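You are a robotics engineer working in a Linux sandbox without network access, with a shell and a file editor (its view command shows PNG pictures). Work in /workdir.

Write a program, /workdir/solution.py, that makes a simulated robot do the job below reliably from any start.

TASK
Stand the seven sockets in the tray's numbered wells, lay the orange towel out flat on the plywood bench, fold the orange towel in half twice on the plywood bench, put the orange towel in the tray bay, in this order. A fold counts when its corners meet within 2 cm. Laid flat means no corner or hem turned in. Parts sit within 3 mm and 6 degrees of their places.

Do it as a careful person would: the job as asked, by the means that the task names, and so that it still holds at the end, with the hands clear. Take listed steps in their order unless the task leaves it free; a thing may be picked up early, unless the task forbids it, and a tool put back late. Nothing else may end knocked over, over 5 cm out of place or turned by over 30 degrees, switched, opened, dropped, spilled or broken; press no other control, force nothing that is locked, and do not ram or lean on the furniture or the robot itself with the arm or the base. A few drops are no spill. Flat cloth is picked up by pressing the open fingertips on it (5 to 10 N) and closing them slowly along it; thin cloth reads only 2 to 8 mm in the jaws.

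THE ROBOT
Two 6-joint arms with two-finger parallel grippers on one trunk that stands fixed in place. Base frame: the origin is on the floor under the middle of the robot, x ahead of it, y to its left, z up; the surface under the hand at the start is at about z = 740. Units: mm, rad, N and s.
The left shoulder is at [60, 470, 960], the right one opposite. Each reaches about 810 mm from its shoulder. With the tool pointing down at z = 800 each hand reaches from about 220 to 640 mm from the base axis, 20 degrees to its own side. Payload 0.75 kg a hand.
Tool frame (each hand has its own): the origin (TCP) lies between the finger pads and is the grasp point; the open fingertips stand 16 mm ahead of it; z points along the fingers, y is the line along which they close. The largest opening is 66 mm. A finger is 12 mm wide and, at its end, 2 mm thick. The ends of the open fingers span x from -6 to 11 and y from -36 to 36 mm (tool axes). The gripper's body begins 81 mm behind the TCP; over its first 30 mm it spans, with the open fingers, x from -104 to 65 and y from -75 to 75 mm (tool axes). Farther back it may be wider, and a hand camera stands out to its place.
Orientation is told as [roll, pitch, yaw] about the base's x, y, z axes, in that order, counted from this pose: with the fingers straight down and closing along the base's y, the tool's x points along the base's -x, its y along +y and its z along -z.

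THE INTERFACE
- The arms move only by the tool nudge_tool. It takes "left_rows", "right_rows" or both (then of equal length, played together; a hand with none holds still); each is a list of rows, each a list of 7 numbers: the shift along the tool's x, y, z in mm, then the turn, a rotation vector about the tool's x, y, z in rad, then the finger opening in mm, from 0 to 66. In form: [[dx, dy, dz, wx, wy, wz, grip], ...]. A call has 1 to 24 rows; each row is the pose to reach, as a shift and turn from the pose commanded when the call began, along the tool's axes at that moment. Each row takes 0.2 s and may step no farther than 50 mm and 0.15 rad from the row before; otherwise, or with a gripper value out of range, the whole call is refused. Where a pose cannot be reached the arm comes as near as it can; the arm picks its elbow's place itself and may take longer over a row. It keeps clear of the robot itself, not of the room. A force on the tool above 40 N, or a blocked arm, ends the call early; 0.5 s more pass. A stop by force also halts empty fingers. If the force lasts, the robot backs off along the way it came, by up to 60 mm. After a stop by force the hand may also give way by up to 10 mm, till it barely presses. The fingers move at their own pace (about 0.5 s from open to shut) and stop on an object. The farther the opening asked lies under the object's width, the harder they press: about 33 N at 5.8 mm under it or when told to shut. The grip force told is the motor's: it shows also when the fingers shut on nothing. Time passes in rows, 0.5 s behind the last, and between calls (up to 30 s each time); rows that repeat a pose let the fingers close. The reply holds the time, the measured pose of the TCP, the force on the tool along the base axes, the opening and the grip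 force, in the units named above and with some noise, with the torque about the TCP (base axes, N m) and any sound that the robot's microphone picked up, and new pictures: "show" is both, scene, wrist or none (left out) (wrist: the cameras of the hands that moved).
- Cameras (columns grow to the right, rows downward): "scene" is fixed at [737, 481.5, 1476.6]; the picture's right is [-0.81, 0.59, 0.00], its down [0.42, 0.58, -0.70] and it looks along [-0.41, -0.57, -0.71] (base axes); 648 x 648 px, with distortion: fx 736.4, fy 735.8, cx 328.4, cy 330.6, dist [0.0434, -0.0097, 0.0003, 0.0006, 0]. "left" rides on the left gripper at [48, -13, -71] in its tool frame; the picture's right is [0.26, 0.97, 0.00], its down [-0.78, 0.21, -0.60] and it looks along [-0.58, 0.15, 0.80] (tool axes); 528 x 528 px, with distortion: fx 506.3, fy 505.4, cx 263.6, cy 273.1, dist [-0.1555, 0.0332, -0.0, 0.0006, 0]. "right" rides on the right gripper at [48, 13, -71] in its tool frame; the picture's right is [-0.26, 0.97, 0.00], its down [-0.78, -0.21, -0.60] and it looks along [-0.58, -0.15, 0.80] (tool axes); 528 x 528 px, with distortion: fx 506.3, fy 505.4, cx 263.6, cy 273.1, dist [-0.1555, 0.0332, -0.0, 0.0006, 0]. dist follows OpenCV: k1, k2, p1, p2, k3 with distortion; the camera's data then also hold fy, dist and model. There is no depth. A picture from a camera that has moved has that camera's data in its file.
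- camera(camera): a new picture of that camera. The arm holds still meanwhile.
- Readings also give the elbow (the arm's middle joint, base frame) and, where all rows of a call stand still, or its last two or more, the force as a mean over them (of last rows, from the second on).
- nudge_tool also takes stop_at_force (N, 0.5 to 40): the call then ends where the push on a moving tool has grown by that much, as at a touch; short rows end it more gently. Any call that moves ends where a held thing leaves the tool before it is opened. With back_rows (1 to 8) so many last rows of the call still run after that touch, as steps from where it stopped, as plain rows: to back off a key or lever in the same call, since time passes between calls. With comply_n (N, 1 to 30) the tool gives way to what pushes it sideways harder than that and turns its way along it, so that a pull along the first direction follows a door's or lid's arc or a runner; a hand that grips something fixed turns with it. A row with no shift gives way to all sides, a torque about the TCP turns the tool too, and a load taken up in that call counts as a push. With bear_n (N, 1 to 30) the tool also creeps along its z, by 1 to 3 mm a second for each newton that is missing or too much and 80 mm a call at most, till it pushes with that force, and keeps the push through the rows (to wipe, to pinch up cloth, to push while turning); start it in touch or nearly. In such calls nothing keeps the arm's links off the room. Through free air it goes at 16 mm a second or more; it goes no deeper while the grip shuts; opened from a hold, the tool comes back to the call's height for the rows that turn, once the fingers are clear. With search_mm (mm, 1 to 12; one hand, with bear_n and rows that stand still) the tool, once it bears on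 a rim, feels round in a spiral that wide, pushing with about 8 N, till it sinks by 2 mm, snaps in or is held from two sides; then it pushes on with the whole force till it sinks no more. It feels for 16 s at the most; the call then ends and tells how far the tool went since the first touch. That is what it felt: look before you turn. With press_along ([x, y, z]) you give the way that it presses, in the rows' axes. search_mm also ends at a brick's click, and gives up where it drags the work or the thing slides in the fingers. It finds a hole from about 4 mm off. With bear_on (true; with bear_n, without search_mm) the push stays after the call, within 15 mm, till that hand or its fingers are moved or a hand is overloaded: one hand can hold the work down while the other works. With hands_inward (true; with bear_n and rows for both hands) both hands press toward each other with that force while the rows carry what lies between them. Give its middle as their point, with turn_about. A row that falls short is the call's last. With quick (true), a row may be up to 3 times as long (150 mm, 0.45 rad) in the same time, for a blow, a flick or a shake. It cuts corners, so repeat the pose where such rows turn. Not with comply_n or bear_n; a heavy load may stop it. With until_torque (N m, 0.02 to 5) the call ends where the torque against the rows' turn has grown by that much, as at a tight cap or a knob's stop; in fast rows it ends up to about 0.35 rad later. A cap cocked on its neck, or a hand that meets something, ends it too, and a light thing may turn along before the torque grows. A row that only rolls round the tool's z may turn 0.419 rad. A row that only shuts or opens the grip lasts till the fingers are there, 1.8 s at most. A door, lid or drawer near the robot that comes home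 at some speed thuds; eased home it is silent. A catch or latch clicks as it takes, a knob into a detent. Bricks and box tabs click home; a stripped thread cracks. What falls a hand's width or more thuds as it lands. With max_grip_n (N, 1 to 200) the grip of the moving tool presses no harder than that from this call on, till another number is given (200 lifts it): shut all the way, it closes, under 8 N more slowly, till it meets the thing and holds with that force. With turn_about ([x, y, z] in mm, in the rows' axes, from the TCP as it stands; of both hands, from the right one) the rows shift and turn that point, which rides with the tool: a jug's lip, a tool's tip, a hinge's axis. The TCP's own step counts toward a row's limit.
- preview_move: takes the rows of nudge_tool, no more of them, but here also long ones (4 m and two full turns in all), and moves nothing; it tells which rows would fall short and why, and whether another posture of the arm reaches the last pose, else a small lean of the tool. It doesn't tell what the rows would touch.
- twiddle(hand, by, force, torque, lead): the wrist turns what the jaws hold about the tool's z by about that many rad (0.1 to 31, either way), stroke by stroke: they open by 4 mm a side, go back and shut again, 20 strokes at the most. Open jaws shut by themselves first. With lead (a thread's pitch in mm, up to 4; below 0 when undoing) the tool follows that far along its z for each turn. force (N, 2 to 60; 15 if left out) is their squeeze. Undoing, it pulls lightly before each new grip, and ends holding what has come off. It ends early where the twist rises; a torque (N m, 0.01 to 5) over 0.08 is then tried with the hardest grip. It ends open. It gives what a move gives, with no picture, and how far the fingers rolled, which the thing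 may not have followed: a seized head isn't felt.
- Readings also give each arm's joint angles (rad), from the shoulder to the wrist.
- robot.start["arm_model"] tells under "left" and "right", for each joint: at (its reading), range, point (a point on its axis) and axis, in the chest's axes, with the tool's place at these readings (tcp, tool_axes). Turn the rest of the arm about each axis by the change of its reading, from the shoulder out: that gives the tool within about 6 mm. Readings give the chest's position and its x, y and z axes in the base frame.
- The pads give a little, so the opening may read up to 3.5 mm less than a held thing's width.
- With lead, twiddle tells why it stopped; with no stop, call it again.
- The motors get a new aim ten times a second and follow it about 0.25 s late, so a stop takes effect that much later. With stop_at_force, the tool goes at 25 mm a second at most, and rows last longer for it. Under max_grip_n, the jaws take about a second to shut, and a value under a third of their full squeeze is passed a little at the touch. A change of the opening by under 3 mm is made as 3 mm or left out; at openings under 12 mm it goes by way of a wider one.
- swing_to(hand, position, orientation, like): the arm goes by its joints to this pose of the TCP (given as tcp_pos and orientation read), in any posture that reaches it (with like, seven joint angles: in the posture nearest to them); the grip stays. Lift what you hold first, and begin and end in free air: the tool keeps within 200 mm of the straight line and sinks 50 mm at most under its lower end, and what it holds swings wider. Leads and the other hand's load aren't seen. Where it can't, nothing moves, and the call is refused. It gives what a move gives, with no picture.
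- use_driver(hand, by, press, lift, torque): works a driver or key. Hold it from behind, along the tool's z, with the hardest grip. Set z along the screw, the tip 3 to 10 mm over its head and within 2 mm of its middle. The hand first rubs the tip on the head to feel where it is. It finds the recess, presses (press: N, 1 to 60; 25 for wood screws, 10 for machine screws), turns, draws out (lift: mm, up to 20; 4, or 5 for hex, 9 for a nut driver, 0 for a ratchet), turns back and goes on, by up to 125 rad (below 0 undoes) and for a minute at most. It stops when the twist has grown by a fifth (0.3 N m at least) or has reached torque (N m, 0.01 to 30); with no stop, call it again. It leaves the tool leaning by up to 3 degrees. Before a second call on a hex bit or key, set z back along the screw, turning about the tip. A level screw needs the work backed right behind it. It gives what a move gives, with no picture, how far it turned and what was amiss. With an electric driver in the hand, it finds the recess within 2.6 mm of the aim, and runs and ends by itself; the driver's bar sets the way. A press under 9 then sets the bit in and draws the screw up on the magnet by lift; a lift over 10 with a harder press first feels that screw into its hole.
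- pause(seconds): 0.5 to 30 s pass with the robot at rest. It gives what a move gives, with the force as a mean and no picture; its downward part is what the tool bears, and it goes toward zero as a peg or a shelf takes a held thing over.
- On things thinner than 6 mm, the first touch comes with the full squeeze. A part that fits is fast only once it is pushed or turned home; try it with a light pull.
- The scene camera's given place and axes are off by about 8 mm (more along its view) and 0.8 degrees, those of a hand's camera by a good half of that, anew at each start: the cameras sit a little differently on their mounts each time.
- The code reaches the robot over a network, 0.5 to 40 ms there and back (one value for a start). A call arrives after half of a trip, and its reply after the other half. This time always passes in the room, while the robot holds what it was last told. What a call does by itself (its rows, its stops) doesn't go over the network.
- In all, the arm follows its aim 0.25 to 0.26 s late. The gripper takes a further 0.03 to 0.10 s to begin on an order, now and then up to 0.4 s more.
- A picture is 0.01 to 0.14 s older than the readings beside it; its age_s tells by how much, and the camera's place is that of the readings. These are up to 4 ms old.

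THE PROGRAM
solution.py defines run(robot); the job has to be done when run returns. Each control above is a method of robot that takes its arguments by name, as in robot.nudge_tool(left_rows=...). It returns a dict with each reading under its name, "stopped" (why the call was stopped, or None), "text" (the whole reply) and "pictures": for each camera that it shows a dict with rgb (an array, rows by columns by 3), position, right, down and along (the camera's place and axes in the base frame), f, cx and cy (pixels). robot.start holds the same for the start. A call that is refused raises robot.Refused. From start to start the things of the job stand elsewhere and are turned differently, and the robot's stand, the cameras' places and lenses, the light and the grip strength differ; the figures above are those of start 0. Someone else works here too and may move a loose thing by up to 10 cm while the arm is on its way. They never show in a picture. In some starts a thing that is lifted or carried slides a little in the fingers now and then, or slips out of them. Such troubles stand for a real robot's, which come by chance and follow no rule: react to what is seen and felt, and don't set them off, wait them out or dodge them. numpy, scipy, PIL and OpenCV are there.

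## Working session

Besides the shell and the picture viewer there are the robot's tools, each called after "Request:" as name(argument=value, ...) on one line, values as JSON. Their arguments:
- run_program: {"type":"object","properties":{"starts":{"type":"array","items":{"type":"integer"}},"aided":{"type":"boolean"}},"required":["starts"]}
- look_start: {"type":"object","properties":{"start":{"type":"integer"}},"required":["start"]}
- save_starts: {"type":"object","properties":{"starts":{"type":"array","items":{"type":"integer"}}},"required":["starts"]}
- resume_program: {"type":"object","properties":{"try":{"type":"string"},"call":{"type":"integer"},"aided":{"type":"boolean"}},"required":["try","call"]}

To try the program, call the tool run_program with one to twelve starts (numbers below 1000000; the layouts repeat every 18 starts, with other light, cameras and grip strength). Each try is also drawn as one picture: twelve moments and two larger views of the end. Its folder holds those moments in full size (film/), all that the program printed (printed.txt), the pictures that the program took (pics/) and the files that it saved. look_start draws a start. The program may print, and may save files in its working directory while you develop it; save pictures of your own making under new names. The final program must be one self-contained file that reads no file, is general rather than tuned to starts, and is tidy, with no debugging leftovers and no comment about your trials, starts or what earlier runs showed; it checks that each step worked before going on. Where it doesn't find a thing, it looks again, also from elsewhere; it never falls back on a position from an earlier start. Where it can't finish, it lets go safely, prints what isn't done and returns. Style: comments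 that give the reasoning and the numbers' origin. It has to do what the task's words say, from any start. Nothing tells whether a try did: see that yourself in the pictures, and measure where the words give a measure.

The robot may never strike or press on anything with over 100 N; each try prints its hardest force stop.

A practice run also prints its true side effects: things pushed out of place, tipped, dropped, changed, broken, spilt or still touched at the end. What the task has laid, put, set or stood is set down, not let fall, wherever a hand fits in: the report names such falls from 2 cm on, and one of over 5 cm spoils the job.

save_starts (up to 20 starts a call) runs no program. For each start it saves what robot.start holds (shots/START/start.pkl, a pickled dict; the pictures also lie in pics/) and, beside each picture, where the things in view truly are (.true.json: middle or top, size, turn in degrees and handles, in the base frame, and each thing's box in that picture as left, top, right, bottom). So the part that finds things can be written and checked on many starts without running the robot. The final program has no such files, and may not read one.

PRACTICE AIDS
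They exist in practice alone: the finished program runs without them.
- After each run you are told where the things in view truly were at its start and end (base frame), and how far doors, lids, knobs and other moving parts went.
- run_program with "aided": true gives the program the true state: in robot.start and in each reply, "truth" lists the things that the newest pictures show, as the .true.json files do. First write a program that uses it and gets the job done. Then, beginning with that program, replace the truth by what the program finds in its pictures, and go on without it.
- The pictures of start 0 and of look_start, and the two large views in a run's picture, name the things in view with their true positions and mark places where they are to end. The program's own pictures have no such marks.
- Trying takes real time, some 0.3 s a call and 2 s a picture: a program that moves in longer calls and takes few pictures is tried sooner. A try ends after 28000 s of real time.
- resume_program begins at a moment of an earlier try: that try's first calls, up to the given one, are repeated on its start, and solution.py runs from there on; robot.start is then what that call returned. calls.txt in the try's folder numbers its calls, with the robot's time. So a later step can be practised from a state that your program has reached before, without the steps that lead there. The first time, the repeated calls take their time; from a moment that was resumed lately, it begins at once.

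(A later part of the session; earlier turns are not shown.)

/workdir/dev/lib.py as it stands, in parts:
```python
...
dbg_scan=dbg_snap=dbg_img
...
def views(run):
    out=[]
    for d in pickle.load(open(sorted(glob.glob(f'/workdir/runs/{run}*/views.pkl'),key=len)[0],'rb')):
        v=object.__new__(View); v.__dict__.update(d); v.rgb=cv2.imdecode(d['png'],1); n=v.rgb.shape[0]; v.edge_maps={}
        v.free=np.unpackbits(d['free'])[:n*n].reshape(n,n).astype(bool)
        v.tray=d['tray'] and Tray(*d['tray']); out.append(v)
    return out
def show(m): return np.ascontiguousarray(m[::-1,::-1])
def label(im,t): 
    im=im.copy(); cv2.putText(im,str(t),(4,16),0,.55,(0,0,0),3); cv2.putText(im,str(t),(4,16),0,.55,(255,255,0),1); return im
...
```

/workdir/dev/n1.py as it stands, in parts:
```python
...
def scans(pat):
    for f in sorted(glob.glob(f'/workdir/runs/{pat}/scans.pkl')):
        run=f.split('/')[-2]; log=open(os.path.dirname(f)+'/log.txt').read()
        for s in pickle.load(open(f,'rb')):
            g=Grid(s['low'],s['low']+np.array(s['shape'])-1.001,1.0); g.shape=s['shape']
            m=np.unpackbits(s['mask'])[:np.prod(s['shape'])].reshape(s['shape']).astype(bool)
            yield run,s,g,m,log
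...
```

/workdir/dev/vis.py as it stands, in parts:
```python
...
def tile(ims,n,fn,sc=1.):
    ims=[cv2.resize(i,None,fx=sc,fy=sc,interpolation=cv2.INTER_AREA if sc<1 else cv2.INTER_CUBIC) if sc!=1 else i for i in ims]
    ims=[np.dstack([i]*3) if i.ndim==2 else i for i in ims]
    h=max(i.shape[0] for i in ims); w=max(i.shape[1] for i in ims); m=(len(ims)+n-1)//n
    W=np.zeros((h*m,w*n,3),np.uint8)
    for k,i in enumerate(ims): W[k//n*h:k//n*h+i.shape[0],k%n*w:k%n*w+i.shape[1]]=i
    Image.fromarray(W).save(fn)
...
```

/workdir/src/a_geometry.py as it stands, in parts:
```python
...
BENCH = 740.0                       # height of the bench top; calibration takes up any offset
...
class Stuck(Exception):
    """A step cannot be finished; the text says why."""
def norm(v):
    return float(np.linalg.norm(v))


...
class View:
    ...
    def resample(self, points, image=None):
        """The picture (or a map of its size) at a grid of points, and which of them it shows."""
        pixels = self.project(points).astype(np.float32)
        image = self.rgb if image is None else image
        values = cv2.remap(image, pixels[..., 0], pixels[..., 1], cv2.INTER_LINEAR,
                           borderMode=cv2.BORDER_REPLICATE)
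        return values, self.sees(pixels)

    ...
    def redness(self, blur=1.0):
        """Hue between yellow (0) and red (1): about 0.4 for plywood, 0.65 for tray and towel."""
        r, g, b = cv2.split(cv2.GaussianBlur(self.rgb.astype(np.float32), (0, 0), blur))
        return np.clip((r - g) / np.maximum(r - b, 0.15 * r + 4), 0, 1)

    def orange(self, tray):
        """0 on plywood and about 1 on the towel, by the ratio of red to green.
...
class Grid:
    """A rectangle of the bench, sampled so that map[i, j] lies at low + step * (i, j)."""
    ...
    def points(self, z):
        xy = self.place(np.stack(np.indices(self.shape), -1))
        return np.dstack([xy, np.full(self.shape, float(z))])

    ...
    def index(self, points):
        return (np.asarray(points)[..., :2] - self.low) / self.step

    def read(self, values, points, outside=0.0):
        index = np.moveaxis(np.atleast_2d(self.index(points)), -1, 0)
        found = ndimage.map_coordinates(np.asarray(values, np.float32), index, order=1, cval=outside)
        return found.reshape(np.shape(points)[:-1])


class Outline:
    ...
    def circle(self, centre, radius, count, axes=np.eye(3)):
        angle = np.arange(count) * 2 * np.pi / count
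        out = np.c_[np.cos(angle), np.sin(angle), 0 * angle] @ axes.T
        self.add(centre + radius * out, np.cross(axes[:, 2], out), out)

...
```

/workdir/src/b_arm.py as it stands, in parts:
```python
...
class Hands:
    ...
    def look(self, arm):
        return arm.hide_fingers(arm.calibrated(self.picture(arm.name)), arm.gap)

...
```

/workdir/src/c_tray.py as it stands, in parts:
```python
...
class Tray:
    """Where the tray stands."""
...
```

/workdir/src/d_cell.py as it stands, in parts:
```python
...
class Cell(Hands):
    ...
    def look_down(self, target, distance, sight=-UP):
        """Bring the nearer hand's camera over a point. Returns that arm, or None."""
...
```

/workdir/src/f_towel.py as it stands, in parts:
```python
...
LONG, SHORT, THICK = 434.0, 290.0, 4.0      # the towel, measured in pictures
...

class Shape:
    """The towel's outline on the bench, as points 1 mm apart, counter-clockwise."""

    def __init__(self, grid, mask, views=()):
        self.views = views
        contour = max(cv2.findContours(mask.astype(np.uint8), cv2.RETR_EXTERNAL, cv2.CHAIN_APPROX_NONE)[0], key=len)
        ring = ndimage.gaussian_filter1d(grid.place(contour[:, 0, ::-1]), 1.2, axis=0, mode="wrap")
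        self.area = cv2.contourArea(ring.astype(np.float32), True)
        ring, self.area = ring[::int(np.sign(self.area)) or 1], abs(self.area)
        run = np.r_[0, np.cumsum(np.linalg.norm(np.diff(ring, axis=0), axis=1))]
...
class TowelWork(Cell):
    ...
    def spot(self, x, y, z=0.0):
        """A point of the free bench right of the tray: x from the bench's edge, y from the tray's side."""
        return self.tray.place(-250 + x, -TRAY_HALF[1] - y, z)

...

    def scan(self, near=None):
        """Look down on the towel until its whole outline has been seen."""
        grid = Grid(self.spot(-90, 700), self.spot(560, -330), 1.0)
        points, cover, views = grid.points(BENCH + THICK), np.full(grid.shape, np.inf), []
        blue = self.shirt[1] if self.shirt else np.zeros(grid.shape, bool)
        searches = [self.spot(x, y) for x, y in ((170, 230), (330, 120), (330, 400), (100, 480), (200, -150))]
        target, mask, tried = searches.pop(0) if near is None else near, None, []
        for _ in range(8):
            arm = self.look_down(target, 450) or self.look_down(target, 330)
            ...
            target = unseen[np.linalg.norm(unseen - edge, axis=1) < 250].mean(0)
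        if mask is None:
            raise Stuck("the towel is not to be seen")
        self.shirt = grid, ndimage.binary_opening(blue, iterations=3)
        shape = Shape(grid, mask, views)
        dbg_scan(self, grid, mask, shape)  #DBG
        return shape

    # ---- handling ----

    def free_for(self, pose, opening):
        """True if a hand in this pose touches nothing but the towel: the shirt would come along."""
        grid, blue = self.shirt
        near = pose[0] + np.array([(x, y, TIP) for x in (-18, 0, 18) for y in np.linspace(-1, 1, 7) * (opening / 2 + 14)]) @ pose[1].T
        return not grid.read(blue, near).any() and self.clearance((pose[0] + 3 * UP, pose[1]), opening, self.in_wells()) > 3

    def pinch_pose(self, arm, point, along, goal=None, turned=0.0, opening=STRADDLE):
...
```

```bash
cd /workdir; cat src/d_cell.py; cat dev/t19.py; cat dev/b1.py; cat dev/lib.py; cat dev/mk.sh
```

```text
# The robot's own stand reaches over the bench's near edge up to here (seen in pictures).
STAND_FRONT, STAND_TOP = 185.0, 835.0


class Cell(Hands):
    """The calibrated robot at its bench."""

    def __init__(self, robot):
        super().__init__(robot)
        self.tray = None

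    def park(self, *arms):
        """Swing hands up and out to their own side, clear of the work and the cameras."""
        paths = {}
        for arm in arms:
            pos, axes = arm.goal
            rest = (at(arm.shoulder + [270, -70 * arm.side, 0], BENCH + 290), tool_axes(-0.3 * arm.side, 0.25))
            if norm(pos - rest[0]) > 30:
                high = (at(pos, max(pos[2], BENCH + 150)), axes)
                paths[arm] = (arm.glide(arm.goal, high) if pos[2] < BENCH + 145 else []) + arm.glide(high, rest)
        if paths:
            self.play(paths, {arm: OPEN for arm in paths})

    def viewpoint(self, arm, target, distance, axes):
        """The pose with these axes from which the camera sees the target clear of the fingers."""
        sight = unit(axes @ arm.mount_axes.T @ [0, -0.12, 1])
        pos = target - distance * sight - axes @ arm.camera_pos
        # 110 mm over the bench clears all that stands on it, a heap of cloth included.
        clear = pos[2] > BENCH + 110 + TIP and pos[0] > 210
        return (pos, axes) if clear and arm.reaches(pos, axes) else None

    def overhead(self, arm, target, distance, sight=-UP):
        """The reachable pose that sees the target most nearly along a line of sight, or None."""
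        out, best = arm.outward(target), (np.inf, None)
        now = wrap(lean_and_yaw(arm.goal[1])[1] - out)
        for spin in np.arange(-2.7, 2.71, 0.3):
            leans = [(0, 0)] + [(a, b) for a in (0.2, 0.4, 0.55, 0.7) for b in np.arange(12) * np.pi / 6]
            for lean, towards in leans:
                axes = tool_axes(out + spin, lean, out + towards)
                steep = unit(axes @ arm.mount_axes.T @ [0, -0.12, 1]) @ sight
                cost = np.arccos(min(steep, 1.0)) + 0.06 * abs(spin - now)
                if cost < best[0]:
                    pose = self.viewpoint(arm, target, distance, axes)
                    best = (cost, pose) if pose else best
        return best[1]

    def travel(self, arm, pose, **options):
        """Go to a pose by a way that passes over all that stands on the bench."""
        (pos, axes), high = arm.goal, BENCH + 115
        corners = [(at(pos, high), axes)] * bool(pos[2] < high) + [(at(pose[0], high), pose[1])] * bool(pose[0][2] < high)
        return self.move(arm, *corners, pose, pose, **options)

    def look_down(self, target, distance, sight=-UP):
        """Bring the nearer hand's camera over a point. Returns that arm, or None."""
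        for arm in sorted(self.arms, key=lambda arm: norm(arm.shoulder - target)):
            pose = self.overhead(arm, target, distance, sight)
            if pose:
                self.park(self.other(arm))
                self.travel(arm, pose, grip=OPEN)
                return arm
        return None

    def clearance(self, pose, opening, sockets, cloth=()):
        """How far the hand in this pose keeps from bench, tray, robot's stand, sockets and cloth."""
        body = [(x, y, z) for x in (-104, -20, 65) for y in (-75, -38, 0, 38, 75) for z in (-81, -111)] + [(75, 0, -55)]
        points = pose[0] + np.vstack([*finger_points(opening), body]) @ pose[1].T
        local = self.tray.local(points)
        # Heights are held better than places, so they count threefold.
        wall = (local[:, 0] > 110) | ((np.abs(local[:, 1]) > TRAY_HALF[1] - TRAY_WALL - 4) & (local[:, 0] > TRAY_ROW_END - 4))
        top = np.where(wall, TRAY_WALL_TOP, np.where(local[:, 0] < TRAY_ROW_END + 4, TRAY_ROW_TOP - 3, TRAY_FLOOR))
        gaps = [np.maximum(self.tray.distance(points), 3 * (local[:, 2] - top)), 3 * local[:, 2],
                np.maximum(points[:, 0] - STAND_FRONT, points[:, 2] - STAND_TOP)]
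        gaps += [socket.distance(points) for socket in sockets]
        gaps += [(np.abs((socket.body() - pose[0]) @ pose[1] - [-20, 0, -140]) - [85, 75, 59]).max(1) for socket in sockets]
        if len(cloth):      # cloth gives way, so it only has to stay out from between the fingers and under the body
            cloth = (np.array(cloth) - pose[0]) @ pose[1]
            gaps.append(4 + 0.4 * np.maximum(np.maximum(np.abs(cloth[:, 0]) - 8, np.abs(cloth[:, 1]) - opening / 2), 0))
            gaps.append(4 + 0.4 * np.maximum((np.abs(cloth - [-20, 0, -110]) - [100, 85, 45]).max(1), 0))
        return min(gap.min() for gap in gaps)

    def find_tray(self):
        """The tray (None if it does not show) and the scene picture that it was sought in."""
        view = self.picture("scene")
        score, tray, _ = match_row(view, np.array([420.0, 100, 0]), 350, np.radians(np.arange(-30, 31, 2.0)))[0]
        dbg("tray", score, tray.pos, tray.yaw)  #DBG
        return tray if score > 0.15 else None, view

    def tour(self, arm, tray, opening):
        """Pictures of the tray from postures in which each wrist joint shows its offset."""
        views = []
        for spin, lean, towards in ((0, 0, 0), (0.7, 0.45, -2.0), (1.4, 0.3, 0), (2.4, 0.55, 0), (0.3, 0.3, 0.5),
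                                    (-0.7, 0.45, 2.0), (-1.4, 0.35, -0.5), (-2.3, 0.55, 0.2), (0, 0.3, np.pi)):
            poses = (self.viewpoint(arm, target, distance, tool_axes(out + spin * arm.side, lean, out + towards * arm.side))
                     for along in (0, 50, 100) for distance in (270, 330, 400)
                     for target in [tray.place(-70, along * arm.side, 20)] for out in [arm.outward(target)])
            pose = next((pose for pose in poses if pose), None)
            if pose:
                self.travel(arm, pose, grip=opening)
                views.append(self.picture(arm.name))
        self.park(arm)
        return views

    def measure_arms(self):
        """Look at the tray from several postures of each arm and solve for the arms' errors.

        True if the pictures agree; they do not, for one, if the tray was moved in between.
        """
        tray, scene = self.find_tray()
        pictures = []
        for arm in self.arms if tray else ():
            arm.errors = 0 * arm.errors
            for opening in (OPEN, 40.0):    # wide open, a finger may lie outside the picture
                views = self.tour(arm, tray, opening)
                if len(views) > 1 and fit_fingertips(arm, views, opening):
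                    pictures += [(arm, arm.hide_fingers(view, opening)) for view in views]
                    break
        fits = [snap_to_tray(arm.calibrated(view), tray) for arm, view in pictures]
        for _ in range(3):
            sightings = [(arm, view, *fit[:2]) for (arm, view), fit in zip(pictures, fits) if fit[2] > 80]
            if {sighting[0] for sighting in sightings} != set(self.arms):
                return False
            tray, misses = solve_calibration(self.arms, tray, sightings)
            fits = [fit_to_tray(arm.calibrated(view), tray, (6, 4, 3, 2), [0.01] * 3 + [3.0] * 3) for arm, view in pictures]
        self.tray = tray
        dbg("calibrated", self.tray.pos, self.tray.yaw, misses, [s[0].name[0] for s in sightings], len(pictures))  #DBG
        for arm in self.arms: dbg(arm.name, np.degrees(arm.errors[:6]), arm.errors[6:12], np.degrees(arm.errors[12:]))  #DBG
        _, seen, _ = match_row(scene, self.tray.well(17), 60, self.tray.yaw + np.radians(np.arange(-3, 3.1, 0.5)))[0]  #DBG
        scene = scene.moved(np.r_[0, 0, self.tray.yaw - seen.yaw, self.tray.well(17) - seen.well(17)], seen.well(17))  #DBG
        scene, _, agree = fit_to_tray(scene, self.tray, (5, 3, 2), [0.01] * 3 + [8.0] * 3)  #DBG
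        self.scene_place = (scene.pos, scene.axes)  #DBG
        return (misses < 6).sum() > 0.8 * len(pictures)

    def calibrate(self):
        for attempt in range(3):
            self.park(*self.arms)
            for arm in self.arms if attempt else ():    # in case it was the arms that hid the tray
                self.shift(arm, [-40 * attempt, 50 * attempt * arm.side, 0])
            if self.measure_arms():
                return
        raise Stuck("the cameras do not show the tray well enough to go by")
CAP = 1350; REC = []; P = {}; IDX = {}; RNG = []
class TimeUp(Exception): pass
def fspots(c, Q): q = c.tray.local(np.array(Q)); return np.c_[q[:, 0] + 250, -TRAY_HALF[1] - q[:, 1], q[:, 2]]
PATHS = dict(low=((60, 52), (32, 32), (12, 23), (0, 20)), steep=((55, 66), (32, 46), (13, 29), (0, 20)))
def pick_params():
    pick = lambda *o: o[RNG[0].integers(len(o))]
    P.update(pname=pick('low', 'steep'), roll=pick(-0.4, -0.58), lead=4, how=(3.0, 5.0), open=pick(46.0, 54.0), sroll=pick(-0.3, 0.0), sz=pick(15, 19), limit=26); P['path'] = PATHS[P['pname']]
def rec(c, note, **kw):
    if note == 'f1 start': pick_params()
    T = fspots(c, tell(c, note))
    if note == 'f1 drawn':
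        z = np.argsort(T[:, 2]); IDX.update(lower=z[:2][np.argsort(T[z[:2], 1])], upper=z[2:][np.argsort(T[z[2:], 1])])
    REC.append(dict(note=note, call=DEV['calls'], t=DEV['t'], T=T, idx=dict(IDX), tips=fspots(c, [a.tip for a in c.arms]), axes=[a.pose[1] for a in c.arms], gaps=[a.gap for a in c.arms], P=dict(P), **kw))
    pickle.dump(REC, open('rec.pkl', 'wb')); return T
class X(Job):
    def spread(self, shape):
        if DEV['t'] > CAP - 60: raise TimeUp
        return super().spread(shape)
    def upset(self, shape):
        if DEV['t'] > CAP - 280: raise TimeUp
        return super().upset(shape)
def experiment(robot):
    c = X(robot); c.calibrate(); RNG.append(np.random.default_rng(int(abs(robot.start['left_tcp_pos'][0]) * 10 + abs(robot.start['right_tcp_pos'][1]) * 1000))); pick_params()
    try: c.stand_sockets()
    except Stuck as e: dbg('STUCK', e)
    c.park(*c.arms); checkpoint(c, 'sockets'); c.look_scene(); report_sockets(c); errors = 0
    while errors < 2:
        try:
            c.handle_towel(); dbg('DONE'); c.upset(c.scan(c.tray.pos))
        except TimeUp: break
        except Exception as e:
            dbg('STUCK', traceback.format_exc()); errors += 1; c.give_up_hold()
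    c.give_up_hold(); c.park(*c.arms); tell(c, 'END'); report_sockets(c)
from lib import *
vs=[v for v in views('048_start116') if v.tag=='scan']
ims=[]
for lo,hi in ((385,393),(652,658),(290,298),(560,567)):
    U=[u for u in vs if lo<u.call<=hi]; print([(u.call,u.cam) for u in U])
    for u in U[:2]:
        o=u.orange(u.tray); ims+= [label(u.rgb,f'{u.call} {u.cam}'), np.dstack([np.uint8(np.clip(o,0,1)*255),np.uint8((o>0.3)*160),np.uint8(u.rgb[...,1]>246)*255])]
tile([cv2.resize(i,(396,396),interpolation=cv2.INTER_AREA) for i in ims[:12]],4,'/tmp/o.png')
import glob, sys, pickle, json, time
import numpy as np
np.set_printoptions(precision=2, suppress=True, linewidth=200)
def dbg(*a): 
    if VERB[0]: print(*a)
VERB=[True]
def dbg_move(*a): pass
def dbg_pic(*a,**k): pass
def dbg_img(*a,**k): pass
dbg_scan=dbg_snap=dbg_img
for f in sorted(glob.glob('/workdir/src/[a-y]_*.py')): exec(compile(open(f).read(), f, 'exec'))
from vis import tile, start, truth, loadpic
def views(run):
    out=[]
    for d in pickle.load(open(sorted(glob.glob(f'/workdir/runs/{run}*/views.pkl'),key=len)[0],'rb')):
        v=object.__new__(View); v.__dict__.update(d); v.rgb=cv2.imdecode(d['png'],1); n=v.rgb.shape[0]; v.edge_maps={}
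        v.free=np.unpackbits(d['free'])[:n*n].reshape(n,n).astype(bool)
        v.tray=d['tray'] and Tray(*d['tray']); out.append(v)
    return out
def show(m): return np.ascontiguousarray(m[::-1,::-1])
def label(im,t): 
    im=im.copy(); cv2.putText(im,str(t),(4,16),0,.55,(0,0,0),3); cv2.putText(im,str(t),(4,16),0,.55,(255,255,0),1); return im
WORDS = dict(zip(SIZES, 'eleven thirteen fifteen seventeen nineteen twenty-two twenty-four'.split()))

def mine(v,p):
    T=v.truth['call-out tray']['centre']; return v.tray.place(p[0]-T[0],p[1]-T[1],p[2]-BENCH)
def sock(v,z): return v.truth[WORDS[z]+' millimetre socket']
def dots(im,v,P,col=(0,255,0),r=12,k=1,off=(0,0)):
    for p in v.project(P):
        if abs(p).max()<2000: cv2.circle(im,(int(((p[0]-off[0]+.5)*k-.5)*16),int(((p[1]-off[1]+.5)*k-.5)*16)),r,col,-1,cv2.LINE_AA,4)
def crop_socket(v,s,text='',n=300):
    P=s.outline(v.pos)[0]+s.top; px=v.project(P); c=(px.max(0)+px.min(0))/2; w=int(max(np.ptp(px,axis=0).max()*1.25,40)); o=(c-w/2).astype(int)
    im=cv2.getRectSubPix(v.rgb,(w,w),(o[0]+(w-1)/2,o[1]+(w-1)/2)); im=cv2.resize((255*(im/255.)**.7).astype(np.uint8),(n,n),interpolation=cv2.INTER_CUBIC)
    dots(im,v,P,k=n/w,off=o,r=16); return label(im,text)
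def thaw(o):
    if isinstance(o, dict) and '__cls__' in o:
        x = object.__new__(globals()[o['__cls__']]); x.__dict__.update({k: v for k, v in o.items() if k != '__cls__'}); return x
    return o
def cell(path='/workdir/runs/011_start7/ck_sockets.pkl', cls=None):
    n,st,tr=pickle.load(open(path,'rb'))
    c=object.__new__(cls or TowelWork); c.__dict__.update({k:thaw(v) for k,v in st.items()}); c.arms=(c.left,c.right); return c
#!/bin/bash
cd /workdir; cat src/[a-y]_*.py dev/harness.py dev/tw.py dev/$1.py > solution.py; python3 dev/names.py solution.py; date
```

```bash
cd /workdir/dev; ls ../runs | awk -F_ '{print $1}' | uniq -c | tail -22 | tr '\n' ' '; ls ../runs | grep -E '^04[2-8]' | tr '\n' ' '; cat > b2.py <<'E'
from lib import *
vs=[v for v in views('048_start116') if v.tag=='scan']
ims=[]
for lo,hi in ((385,393),(652,658),(290,298),(560,567)):
    U=[u for u in vs if lo<u.call<=hi]
    for u in U[:1]:
        o=u.orange(u.tray); h=u.redness(1.5)
        r,g,b=cv2.split(cv2.GaussianBlur(u.rgb.astype(np.float32),(0,0),1.5))
        print(u.call,'towel',np.median(u.rgb[o>0.4],0),np.percentile(h[o>0.4],[5,50,95]),'wood',np.median(u.rgb[abs(o)<0.08],0),np.percentile(h[abs(o)<0.08],[5,50,95]))
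        ims+= [label(u.rgb,f'{u.call} {u.cam}'), cv2.applyColorMap(np.uint8(np.clip(o,0,1)*255),cv2.COLORMAP_JET)[...,::-1], cv2.applyColorMap(np.uint8(np.clip((h-0.3)/0.5,0,1)*255),cv2.COLORMAP_JET)[...,::-1]]
tile([cv2.resize(np.ascontiguousarray(i),(330,330),interpolation=cv2.INTER_AREA) for i in ims[:12]],3,'/tmp/o.png')
E
python3 b2.py
```

```text
      1 027       1 028       1 029       1 030       1 031       1 032       1 033       1 034       1 035       8 036       1 037       1 038      12 039       1 040       1 041      12 042       6 043       6 044       6 045       6 046       6 047       6 048 042_start37 042_start38 042_start39 042_start41 042_start43 042_start44 042_start47 042_start48 042_start49 042_start51 042_start53 042_start61 043_start55 043_start57 043_start59 043_start65 043_start67 043_start79 044_start74 044_start75 044_start77 044_start78 044_start80 044_start85 045_start74 045_start75 045_start77 045_start78 045_start80 045_start85 046_start75 046_start80 046_start83 046_start86 046_start87 046_start97 047_start101 047_start104 047_start105 047_start115 047_start91 047_start93 048_start112 048_start113 048_start116 048_start121 048_start125 048_start133 387 towel [255. 192. 117.] [0.4  0.45 0.65] wood [168. 140. 123.] [0.38 0.44 0.73]
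654 towel [253. 184. 110.] [0.43 0.48 0.74] wood [169. 146. 123.] [0.39 0.43 0.68]
294 towel [255. 192. 112.] [0.39 0.43 0.67] wood [171. 131. 101.] [0.35 0.5  0.68]
563 towel [242. 177. 106.] [0.45 0.48 0.53] wood [146. 112.  84.] [0.4  0.51 0.81]
```

View /tmp/o.png

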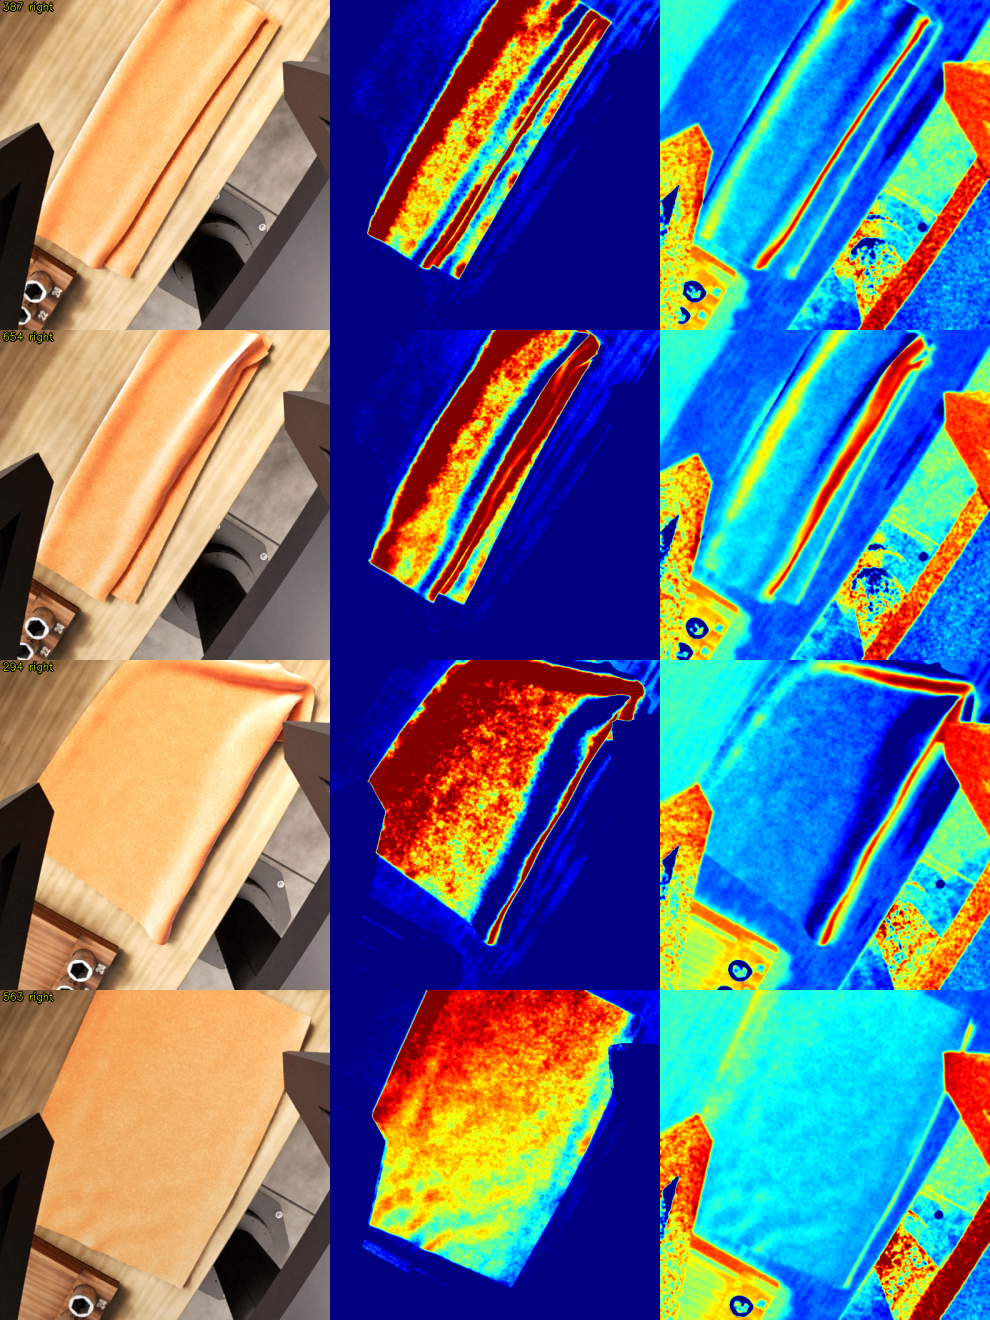

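```bash
cd /workdir/dev; cat > b3.py <<'E'
from lib import *
import matplotlib
E
python3 b3.py 2>&1 | tail -1; cat > b3.py <<'E'
from lib import *
vs={v.call:v for v in views('048_start116') if v.tag=='scan'}
u=vs[294]; s=cv2.GaussianBlur(u.rgb,(0,0),1.5)
for y in (250,350): 
    print(y,[(x,tuple(int(k) for k in s[y,x])) for x in range(60,430,14)])
u=vs[654]; s=cv2.GaussianBlur(u.rgb,(0,0),1.5)
for y in (150,): 
    print(y,[(x,tuple(int(k) for k in s[y,x])) for x in range(120,430,10)])
E
python3 b3.py; cat sc.py; grep -n "def dbg_scan" -A14 harness.py tw.py | head -40
```

```text
ModuleNotFoundError: No module named 'matplotlib'
250 [(60, (31, 19, 13)), (74, (31, 18, 12)), (88, (250, 186, 108)), (102, (254, 185, 104)), (116, (254, 183, 102)), (130, (255, 187, 106)), (144, (254, 186, 105)), (158, (254, 188, 108)), (172, (254, 194, 114)), (186, (253, 190, 111)), (200, (254, 196, 118)), (214, (254, 197, 120)), (228, (253, 193, 114)), (242, (253, 196, 119)), (256, (254, 195, 117)), (270, (254, 198, 120)), (284, (254, 199, 121)), (298, (254, 206, 133)), (312, (254, 219, 158)), (326, (255, 236, 189)), (340, (254, 234, 183)), (354, (254, 213, 145)), (368, (166, 102, 67)), (382, (173, 133, 93)), (396, (254, 228, 182)), (410, (254, 227, 179)), (424, (254, 247, 208))]
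350 [(60, (51, 40, 27)), (74, (243, 211, 166)), (88, (250, 219, 176)), (102, (249, 218, 179)), (116, (240, 206, 159)), (130, (251, 194, 126)), (144, (254, 197, 123)), (158, (254, 202, 130)), (172, (254, 201, 128)), (186, (254, 194, 119)), (200, (254, 195, 119)), (214, (254, 199, 126)), (228, (254, 194, 119)), (242, (254, 199, 126)), (256, (254, 218, 159)), (270, (254, 229, 185)), (284, (253, 233, 190)), (298, (255, 218, 158)), (312, (187, 108, 69)), (326, (177, 135, 95)), (340, (252, 223, 181)), (354, (250, 219, 172)), (368, (254, 229, 187)), (382, (247, 213, 160)), (396, (38, 28, 18)), (410, (96, 88, 84)), (424, (112, 103, 98))]
150 [(120, (215, 178, 130)), (130, (221, 185, 134)), (140, (219, 184, 136)), (150, (205, 160, 113)), (160, (214, 179, 145)), (170, (254, 191, 120)), (180, (252, 150, 78)), (190, (248, 137, 70)), (200, (252, 145, 75)), (210, (254, 179, 101)), (220, (253, 186, 110)), (230, (254, 196, 124)), (240, (255, 201, 131)), (250, (255, 193, 119)), (260, (254, 194, 122)), (270, (254, 199, 129)), (280, (253, 214, 157)), (290, (254, 239, 208)), (300, (254, 228, 188)), (310, (254, 185, 110)), (320, (248, 136, 71)), (330, (224, 107, 57)), (340, (186, 77, 39)), (350, (244, 141, 74)), (360, (196, 141, 87)), (370, (220, 184, 138)), (380, (243, 211, 163)), (390, (250, 218, 170)), (400, (254, 228, 184)), (410, (248, 215, 160)), (420, (248, 214, 161))]
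# sheet of scans: sc.py [-n NCOL] RUN...  (mosaic + outline + tips + true corners)
from lib import *
args=sys.argv[1:]; ncol=6
if args[0]=='-n': ncol=int(args[1]); args=args[2:]
ims=[]
for run in args:
    lo,hi=0,9999
    if ':' in run: run,r=run.split(':'); lo,hi=(int(x) for x in r.split('-'))
    vs=views(run); sc=pickle.load(open(sorted(glob.glob(f'/workdir/runs/{run}*/scans.pkl'),key=len)[0],'rb')); prev=0
    for s in sc:
        mine_=[v for v in vs if v.tag=='scan' and prev<v.call<=s['call']]; prev=s['call']
        if not lo<=s['call']<=hi: continue
        g=Grid(s['low'],s['low']+np.array(s['shape'])-1.001,1.0); g.shape=s['shape']; im=np.zeros(s['shape']+(3,),np.uint8)
        for v in mine_[::-1]:
            a,seen=v.resample(g.points(744)); im[seen]=a[seen]
        m=np.unpackbits(s['mask'])[:np.prod(s['shape'])].reshape(s['shape']).astype(bool); sh=Shape(g,m)
        def px(p): i=g.index(p); return int(i[1]),int(i[0])
        for p in sh.ring[::3]: cv2.circle(im,px(p),1,(0,255,255),-1)
        if s['truth'] is not None:
            for p in s['truth']: cv2.circle(im,px(p),9,(0,0,255),3)
        for t in sh.tips()[:5]: cv2.line(im,px(t.point),px(t.point-(8+50*t.score)*t.inward),(0,255,0),4)
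        y0=130 if g.index(sh.middle)[1]<680 else 370
        k=1584/ncol/660
        ims.append(label(cv2.resize(show(im[40:540,y0:y0+660]),None,fx=k,fy=k,interpolation=cv2.INTER_AREA),f"{run[-2:]} {s['call']}"))
    while len(ims)%ncol and len(args)>1 and hi==9999: ims.append(ims[0]*0)
tile(ims,ncol,'/tmp/o.png')
tw.py:14:def dbg_scan(c, grid, mask, shape):
tw.py-15-    P = None
tw.py-16-    if 'orange towel' in DEV['truth']:
tw.py-17-        P, t = towel(c); dbg('SCAN area', round(shape.area / LONG / SHORT, 3), 'open', t.get('lies_open'), 'top', t.get('top_z'), P.round().tolist(), np.linalg.norm(P - np.roll(P, -1, 0), axis=1))
tw.py-18-    else: dbg('SCAN area', round(shape.area / LONG / SHORT, 3))
tw.py-19-    for tip in shape.tips()[:6]:
tw.py-20-        d = np.linalg.norm((P - tip.point)[:, :2], axis=1) if P is not None else np.zeros(1)
tw.py-21-        dbg('      tip', tip.point[:2], float(tip.score), np.array(tip.features) * [57.3, 1, 1, 1], f'c{d.argmin()} {d.min():.0f}')
tw.py-22-    SCANS.append(dict(call=DEV['calls'], low=grid.low, mask=np.packbits(mask), shape=mask.shape, truth=P)); pickle.dump(SCANS, open('scans.pkl', 'wb'))
tw.py-23-def spots(c, P): q = c.tray.local(P); return np.c_[q[:, 0] + 250, -TRAY_HALF[1] - q[:, 1], q[:, 2]].round().astype(int).tolist()
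tw.py-24-def tell(c, note):
tw.py-25-    c.look_scene(); P, t = towel(c); dbg('TOWEL', note, spots(c, P), 'open', t.get('lies_open'), 'top', t.get('top_z'), 'tips', spots(c, np.array([a.tip for a in c.arms])), [a.gap for a in c.arms]); return P
tw.py-26-def pull(c, arm, point, inward, target, inset=INSET, lift=18, look=False):
tw.py-27-    hold = at(point, BENCH) + inset * inward; pose = c.pinch_pose(arm, hold, inward)[1]
tw.py-28-    if pose is None: dbg('no pose'); return
```

```bash
cd /workdir/dev; cat > b4.py <<'E'
from lib import *
import os
for d in sorted(glob.glob('/workdir/runs/04[235678]_start*')):
    if not os.path.exists(d+'/views.pkl'): continue
    run=os.path.basename(d)
    D=[x for x in pickle.load(open(d+'/views.pkl','rb')) if x['tag']=='scan']
    fr=[];fw=[];ft=[]
    for x in D[::max(1,len(D)//12)]:
        v=object.__new__(View); v.__dict__.update(x); v.rgb=cv2.imdecode(x['png'],1); n=528
        v.free=np.unpackbits(x['free'])[:n*n].reshape(n,n).astype(bool); v.tray=Tray(*x['tray'])
        o=v.orange(v.tray); r=cv2.GaussianBlur(v.rgb,(0,0),1.2)[...,0]
        fw.append(((r>250)&(o<0.3)&v.free).sum()/v.free.sum()); ft.append(((r>250)&(o>0.3)&v.free).sum()/max((v.free&(o>0.3)).sum(),1))
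    if fw: print(run,len(D),'blown non-towel %.3f max %.3f  towel clipped %.2f'%(np.mean(fw),np.max(fw),np.mean(ft)))
E
python3 b4.py
```

```text
042_start37 37 blown non-towel 0.000 max 0.000  towel clipped 0.04
042_start38 43 blown non-towel 0.002 max 0.017  towel clipped 0.28
042_start39 41 blown non-towel 0.002 max 0.014  towel clipped 0.24
042_start41 41 blown non-towel 0.000 max 0.001  towel clipped 0.17
042_start43 31 blown non-towel 0.002 max 0.011  towel clipped 0.64
042_start44 36 blown non-towel 0.005 max 0.029  towel clipped 0.70
042_start47 34 blown non-towel 0.003 max 0.014  towel clipped 0.36
042_start48 35 blown non-towel 0.001 max 0.007  towel clipped 0.17
042_start49 39 blown non-towel 0.000 max 0.000  towel clipped 0.00
042_start51 40 blown non-towel 0.002 max 0.010  towel clipped 0.35
042_start53 40 blown non-towel 0.001 max 0.008  towel clipped 0.02
042_start61 35 blown non-towel 0.000 max 0.006  towel clipped 0.03
043_start55 43 blown non-towel 0.016 max 0.038  towel clipped 0.52
043_start57 49 blown non-towel 0.008 max 0.035  towel clipped 0.74
043_start59 42 blown non-towel 0.000 max 0.002  towel clipped 0.07
043_start65 53 blown non-towel 0.000 max 0.001  towel clipped 0.10
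043_start67 48 blown non-towel 0.000 max 0.000  towel clipped 0.01
043_start79 46 blown non-towel 0.000 max 0.000  towel clipped 0.00
045_start74 54 blown non-towel 0.019 max 0.150  towel clipped 0.71
045_start75 41 blown non-towel 0.016 max 0.086  towel clipped 0.85
045_start77 53 blown non-towel 0.000 max 0.001  towel clipped 0.03
045_start78 57 blown non-towel 0.000 max 0.001  towel clipped 0.04
045_start80 57 blown non-towel 0.000 max 0.000  towel clipped 0.00
045_start85 52 blown non-towel 0.016 max 0.052  towel clipped 0.76
046_start75 42 blown non-towel 0.007 max 0.028  towel clipped 0.83
046_start80 48 blown non-towel 0.000 max 0.000  towel clipped 0.00
046_start83 48 blown non-towel 0.001 max 0.011  towel clipped 0.69
046_start86 49 blown non-towel 0.000 max 0.000  towel clipped 0.35
046_start87 52 blown non-towel 0.007 max 0.045  towel clipped 0.42
046_start97 55 blown non-towel 0.429 max 0.627  towel clipped 0.73
047_start101 54 blown non-towel 0.000 max 0.000  towel clipped 0.02
047_start104 55 blown non-towel 0.000 max 0.002  towel clipped 0.14
047_start105 26 blown non-towel 0.000 max 0.001  towel clipped 0.11
047_start115 52 blown non-towel 0.136 max 0.333  towel clipped 0.84
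047_start91 57 blown non-towel 0.001 max 0.012  towel clipped 0.23
047_start93 48 blown non-towel 0.038 max 0.156  towel clipped 0.82
048_start112 54 blown non-towel 0.000 max 0.000  towel clipped 0.00
048_start113 71 blown non-towel 0.002 max 0.014  towel clipped 0.11
048_start116 51 blown non-towel 0.044 max 0.223  towel clipped 0.47
048_start121 59 blown non-towel 0.006 max 0.022  towel clipped 0.75
048_start125 62 blown non-towel 0.002 max 0.017  towel clipped 0.21
048_start133 52 blown non-towel 0.000 max 0.001  towel clipped 0.01
```

```bash
cd /workdir/dev; cat > b5.py <<'E'
from lib import *
ims=[]
for run,n in (('046_start97',5),('047_start115',4),('047_start93',1),('045_start74',0)):
    vs=[v for v in views(run) if v.tag=='scan']
    for u in [vs[int(k)] for k in np.linspace(2,len(vs)-3,n)]:
        o=u.orange(u.tray); r=cv2.GaussianBlur(u.rgb,(0,0),1.2)[...,0]
        ims+= [label(u.rgb,f'{run[-3:]} {u.call} {u.cam}'), np.dstack([np.uint8(np.clip(o,0,1)*255),np.uint8((o>0.3)*160),np.uint8((r>250)&(o<0.3))*255])]
tile([cv2.resize(np.ascontiguousarray(i),(300,300),interpolation=cv2.INTER_AREA) for i in ims[:20]],4,'/tmp/o.png')
E
python3 b5.py
```

```text
(no output)
```

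View /tmp/o.png

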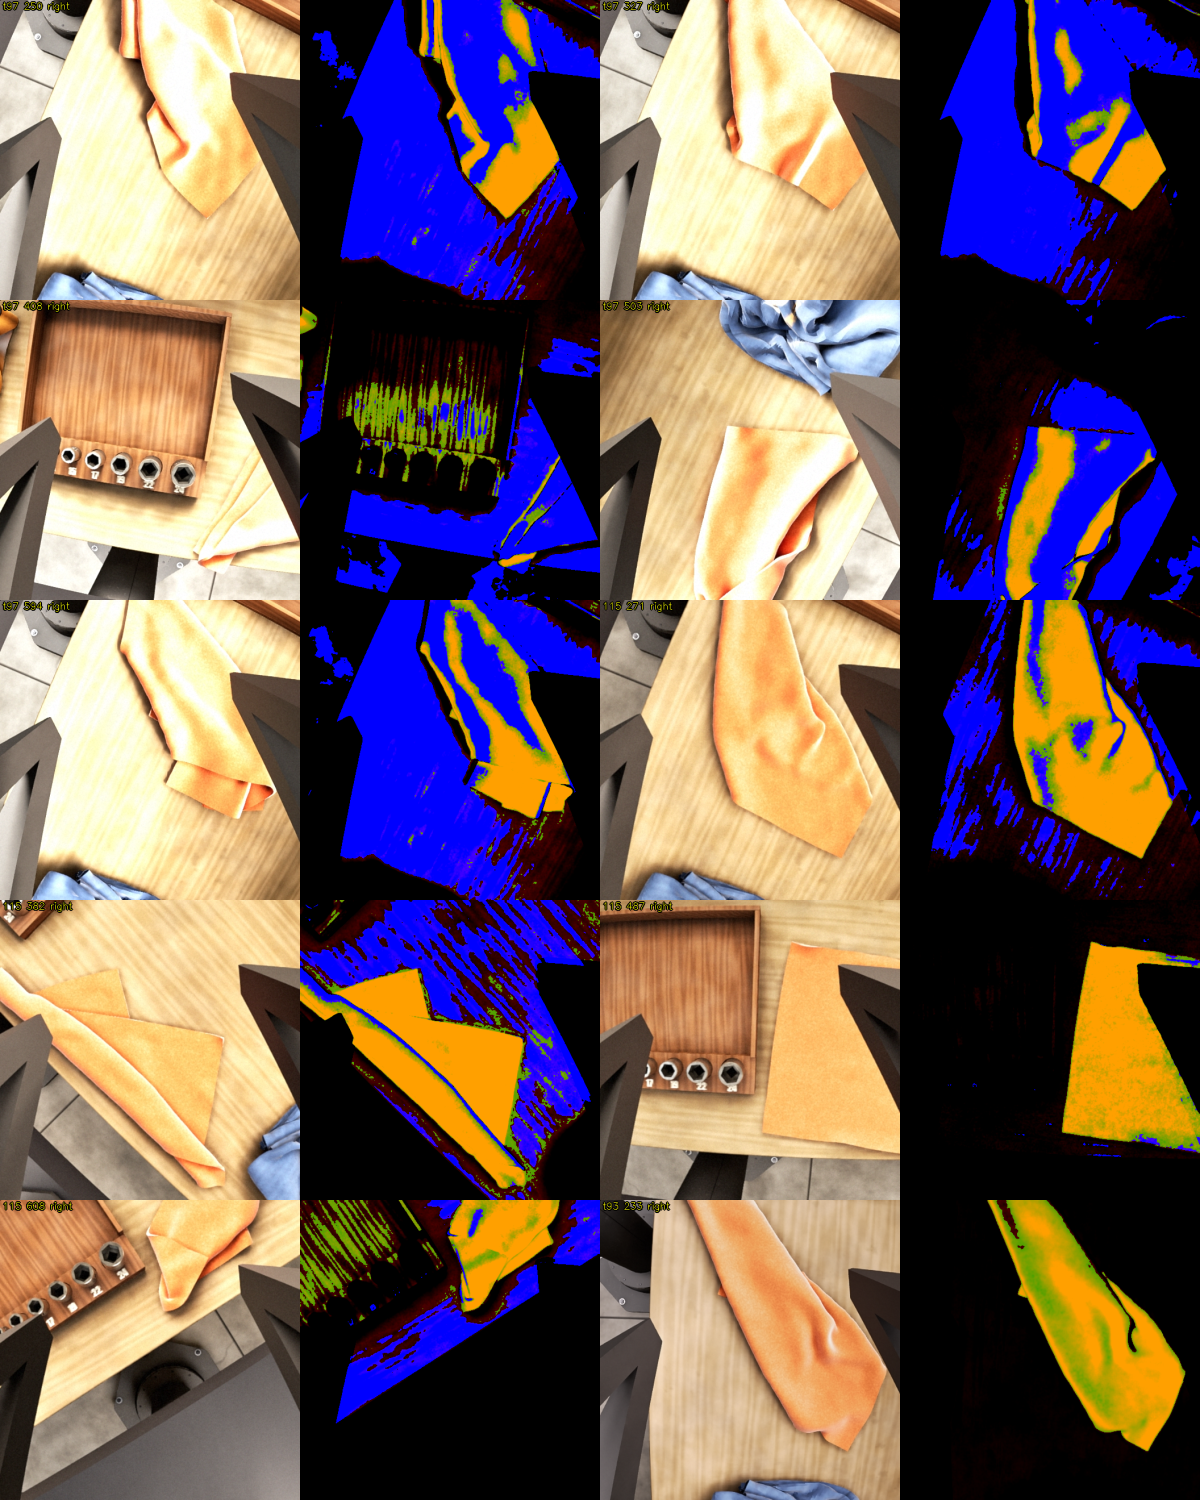

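```bash
cd /workdir; cp -r src src_bak_0100; python3 - <<'E'
p='src/f_towel.py'; s=open(p).read()
old=s[s.index("    def scan(self, near=None):"):s.index("    # ---- handling ----")]
new='''    def scan(self, near):
        """Look down on the towel, first near this point, until its whole outline has been seen."""
        grid = Grid(self.spot(-90, 700), self.spot(560, -330), 1.0)
        survey = Survey(grid, self.shirt[1] if self.shirt else np.zeros(grid.shape, bool))
        searches = [self.spot(x, y) for x, y in ((170, 230), (330, 120), (330, 400), (100, 480), (200, -150))]
        target, mask, tried = near, None, []
        for _ in range(8):
            arm = self.look_down(target, 450) or self.look_down(target, 330)
            tried.append(target)
            if arm:
                survey.add(self.look(arm), self.tray)
            mask = survey.towel()
            if mask is None:
                if not searches:
                    break
                target = searches.pop(0)
                continue
            unseen = survey.points[ndimage.binary_dilation(mask, iterations=3) & ~mask & ~survey.seen]
            if len(unseen) < 12:
                break
            # Aim a little beyond the unseen stretch that lies farthest from all aims so far.
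            edge = unseen[np.min([np.linalg.norm(unseen - aim, axis=1) for aim in tried], 0).argmax()]
            target = unseen[np.linalg.norm(unseen - edge, axis=1) < 250].mean(0)
        if mask is None:
            raise Stuck("the towel is not to be seen")
        self.shirt = grid, ndimage.binary_opening(survey.blue, iterations=3)
        shape = Shape(grid, mask, survey.views)
        dbg_scan(self, grid, mask, shape)  #DBG
        return shape

'''
s=s.replace(old,new)
s=s.replace('''class Shape:
    """The towel's outline''','''class Survey:
    """Maps of the bench, in steps of 1 mm, put together from pictures."""

    def __init__(self, grid, blue):
        self.points, self.blue, self.views = grid.points(BENCH + THICK), blue, []
        self.seen, self.pale, self.bare = np.zeros((3, *grid.shape), bool)

    def add(self, view, tray):
        orange, seen = view.resample(self.points, view.orange(tray))
        r, _, b = cv2.split(cv2.blur(view.resample(self.points)[0], (5, 5)).astype(float))
        pale = seen & (orange < 0.3)
        self.seen |= seen
        self.pale |= pale       # a fold may hide bench in one picture, but never the reverse
        self.bare |= pale & (r < 246)
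        self.blue = np.where(pale, 0.75 * b > r + 5, self.blue)
        self.views.append(view)

    def towel(self):
        """The largest orange patch, or None. Overexposed places look alike: they count where cloth is on both sides."""
        cloth = self.seen & ~self.pale
        far = cv2.distanceTransform(np.uint8(~ndimage.binary_opening(cloth, iterations=2)), cv2.DIST_L2, 5) > 45
        between = cv2.distanceTransform(np.uint8(~far), cv2.DIST_L2, 5) > 45
        labels, count = ndimage.label(ndimage.binary_closing(cloth | (between & self.seen & ~self.bare), iterations=3))
        sizes = np.bincount(labels.ravel())[1:]
        return ndimage.binary_fill_holes(labels == 1 + sizes.argmax()) if count and sizes.max() > 2000 else None


class Shape:
    """The towel's outline''')
open(p,'w').write(s)
E
cd dev; cat > b6.py <<'E'
from lib import *
ims=[]
for run in sys.argv[1:]:
    vs=views(run); sc=pickle.load(open(sorted(glob.glob(f'/workdir/runs/{run}*/scans.pkl'),key=len)[0],'rb')); prev=0; D=[]
    for s in sc:
        mine_=[v for v in vs if v.tag=='scan' and prev<v.call<=s['call']]; prev=s['call']
        g=Grid(s['low'],s['low']+np.array(s['shape'])-1.001,1.0); g.shape=s['shape']; S=Survey(g,np.zeros(g.shape,bool))
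        for v in mine_: S.add(v,v.tray)
        m0=np.unpackbits(s['mask'])[:np.prod(s['shape'])].reshape(s['shape']).astype(bool); m=S.towel()
        d=(m!=m0).sum(); D.append(int(d))
        if d<700: continue
        im=np.zeros(s['shape']+(3,),np.uint8)
        for v in mine_[::-1]:
            a,seen=v.resample(g.points(744)); im[seen]=a[seen]
        def px(p): i=g.index(p); return int(i[1]),int(i[0])
        for mm,col in ((m0,(255,0,0)),(m,(0,160,255))):
            sh=Shape(g,mm)
            for p in sh.ring[::3]: cv2.circle(im,px(p),2,col,-1)
        y0=130 if g.index(sh.middle)[1]<680 else 370
        ims.append(label(cv2.resize(show(im[40:540,y0:y0+660]),None,fx=.4,fy=.4,interpolation=cv2.INTER_AREA),f"{run[-3:]} {s['call']}"))
    print(run,D)
tile(ims[:36],6,'/tmp/o.png')
E
python3 b6.py 048_start116 047_start115 046_start97 047_start93 045_start85 045_start74
```

```text
048_start116 [11372, 2157, 634, 2303, 569, 20, 6480, 657, 2373, 31949, 204, 65, 8019, 15592, 5158, 2040, 39, 3087, 9754, 7251]
047_start115 [5323, 10216, 1821, 61695, 2560, 2481, 572, 12431, 447, 47, 118, 20638, 334, 1072, 9430, 35755, 528, 29431, 9362, 6073]
046_start97 [19392, 25940, 42040, 25388, 33292, 20004, 24983, 43704, 25580, 54300, 29421, 43765, 34330, 48054, 12494, 32947, 42090, 37953, 81816, 24118, 37929, 35777, 37533, 30452]
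047_start93 [3093, 1604, 962, 322, 236, 253, 17, 288, 723, 37, 0, 364, 2055, 284, 2493, 4072, 19110, 2122, 1927, 1517]
045_start85 [389, 100, 54, 31, 32, 20, 4, 428, 14, 517, 132, 10, 30, 512, 312, 237, 433, 5, 1473]
045_start74 [3343, 1074, 109, 337, 337, 662, 23, 67, 403, 3703, 2733, 4469, 6752, 148, 147, 615, 1461, 1014, 22, 324, 802]
```

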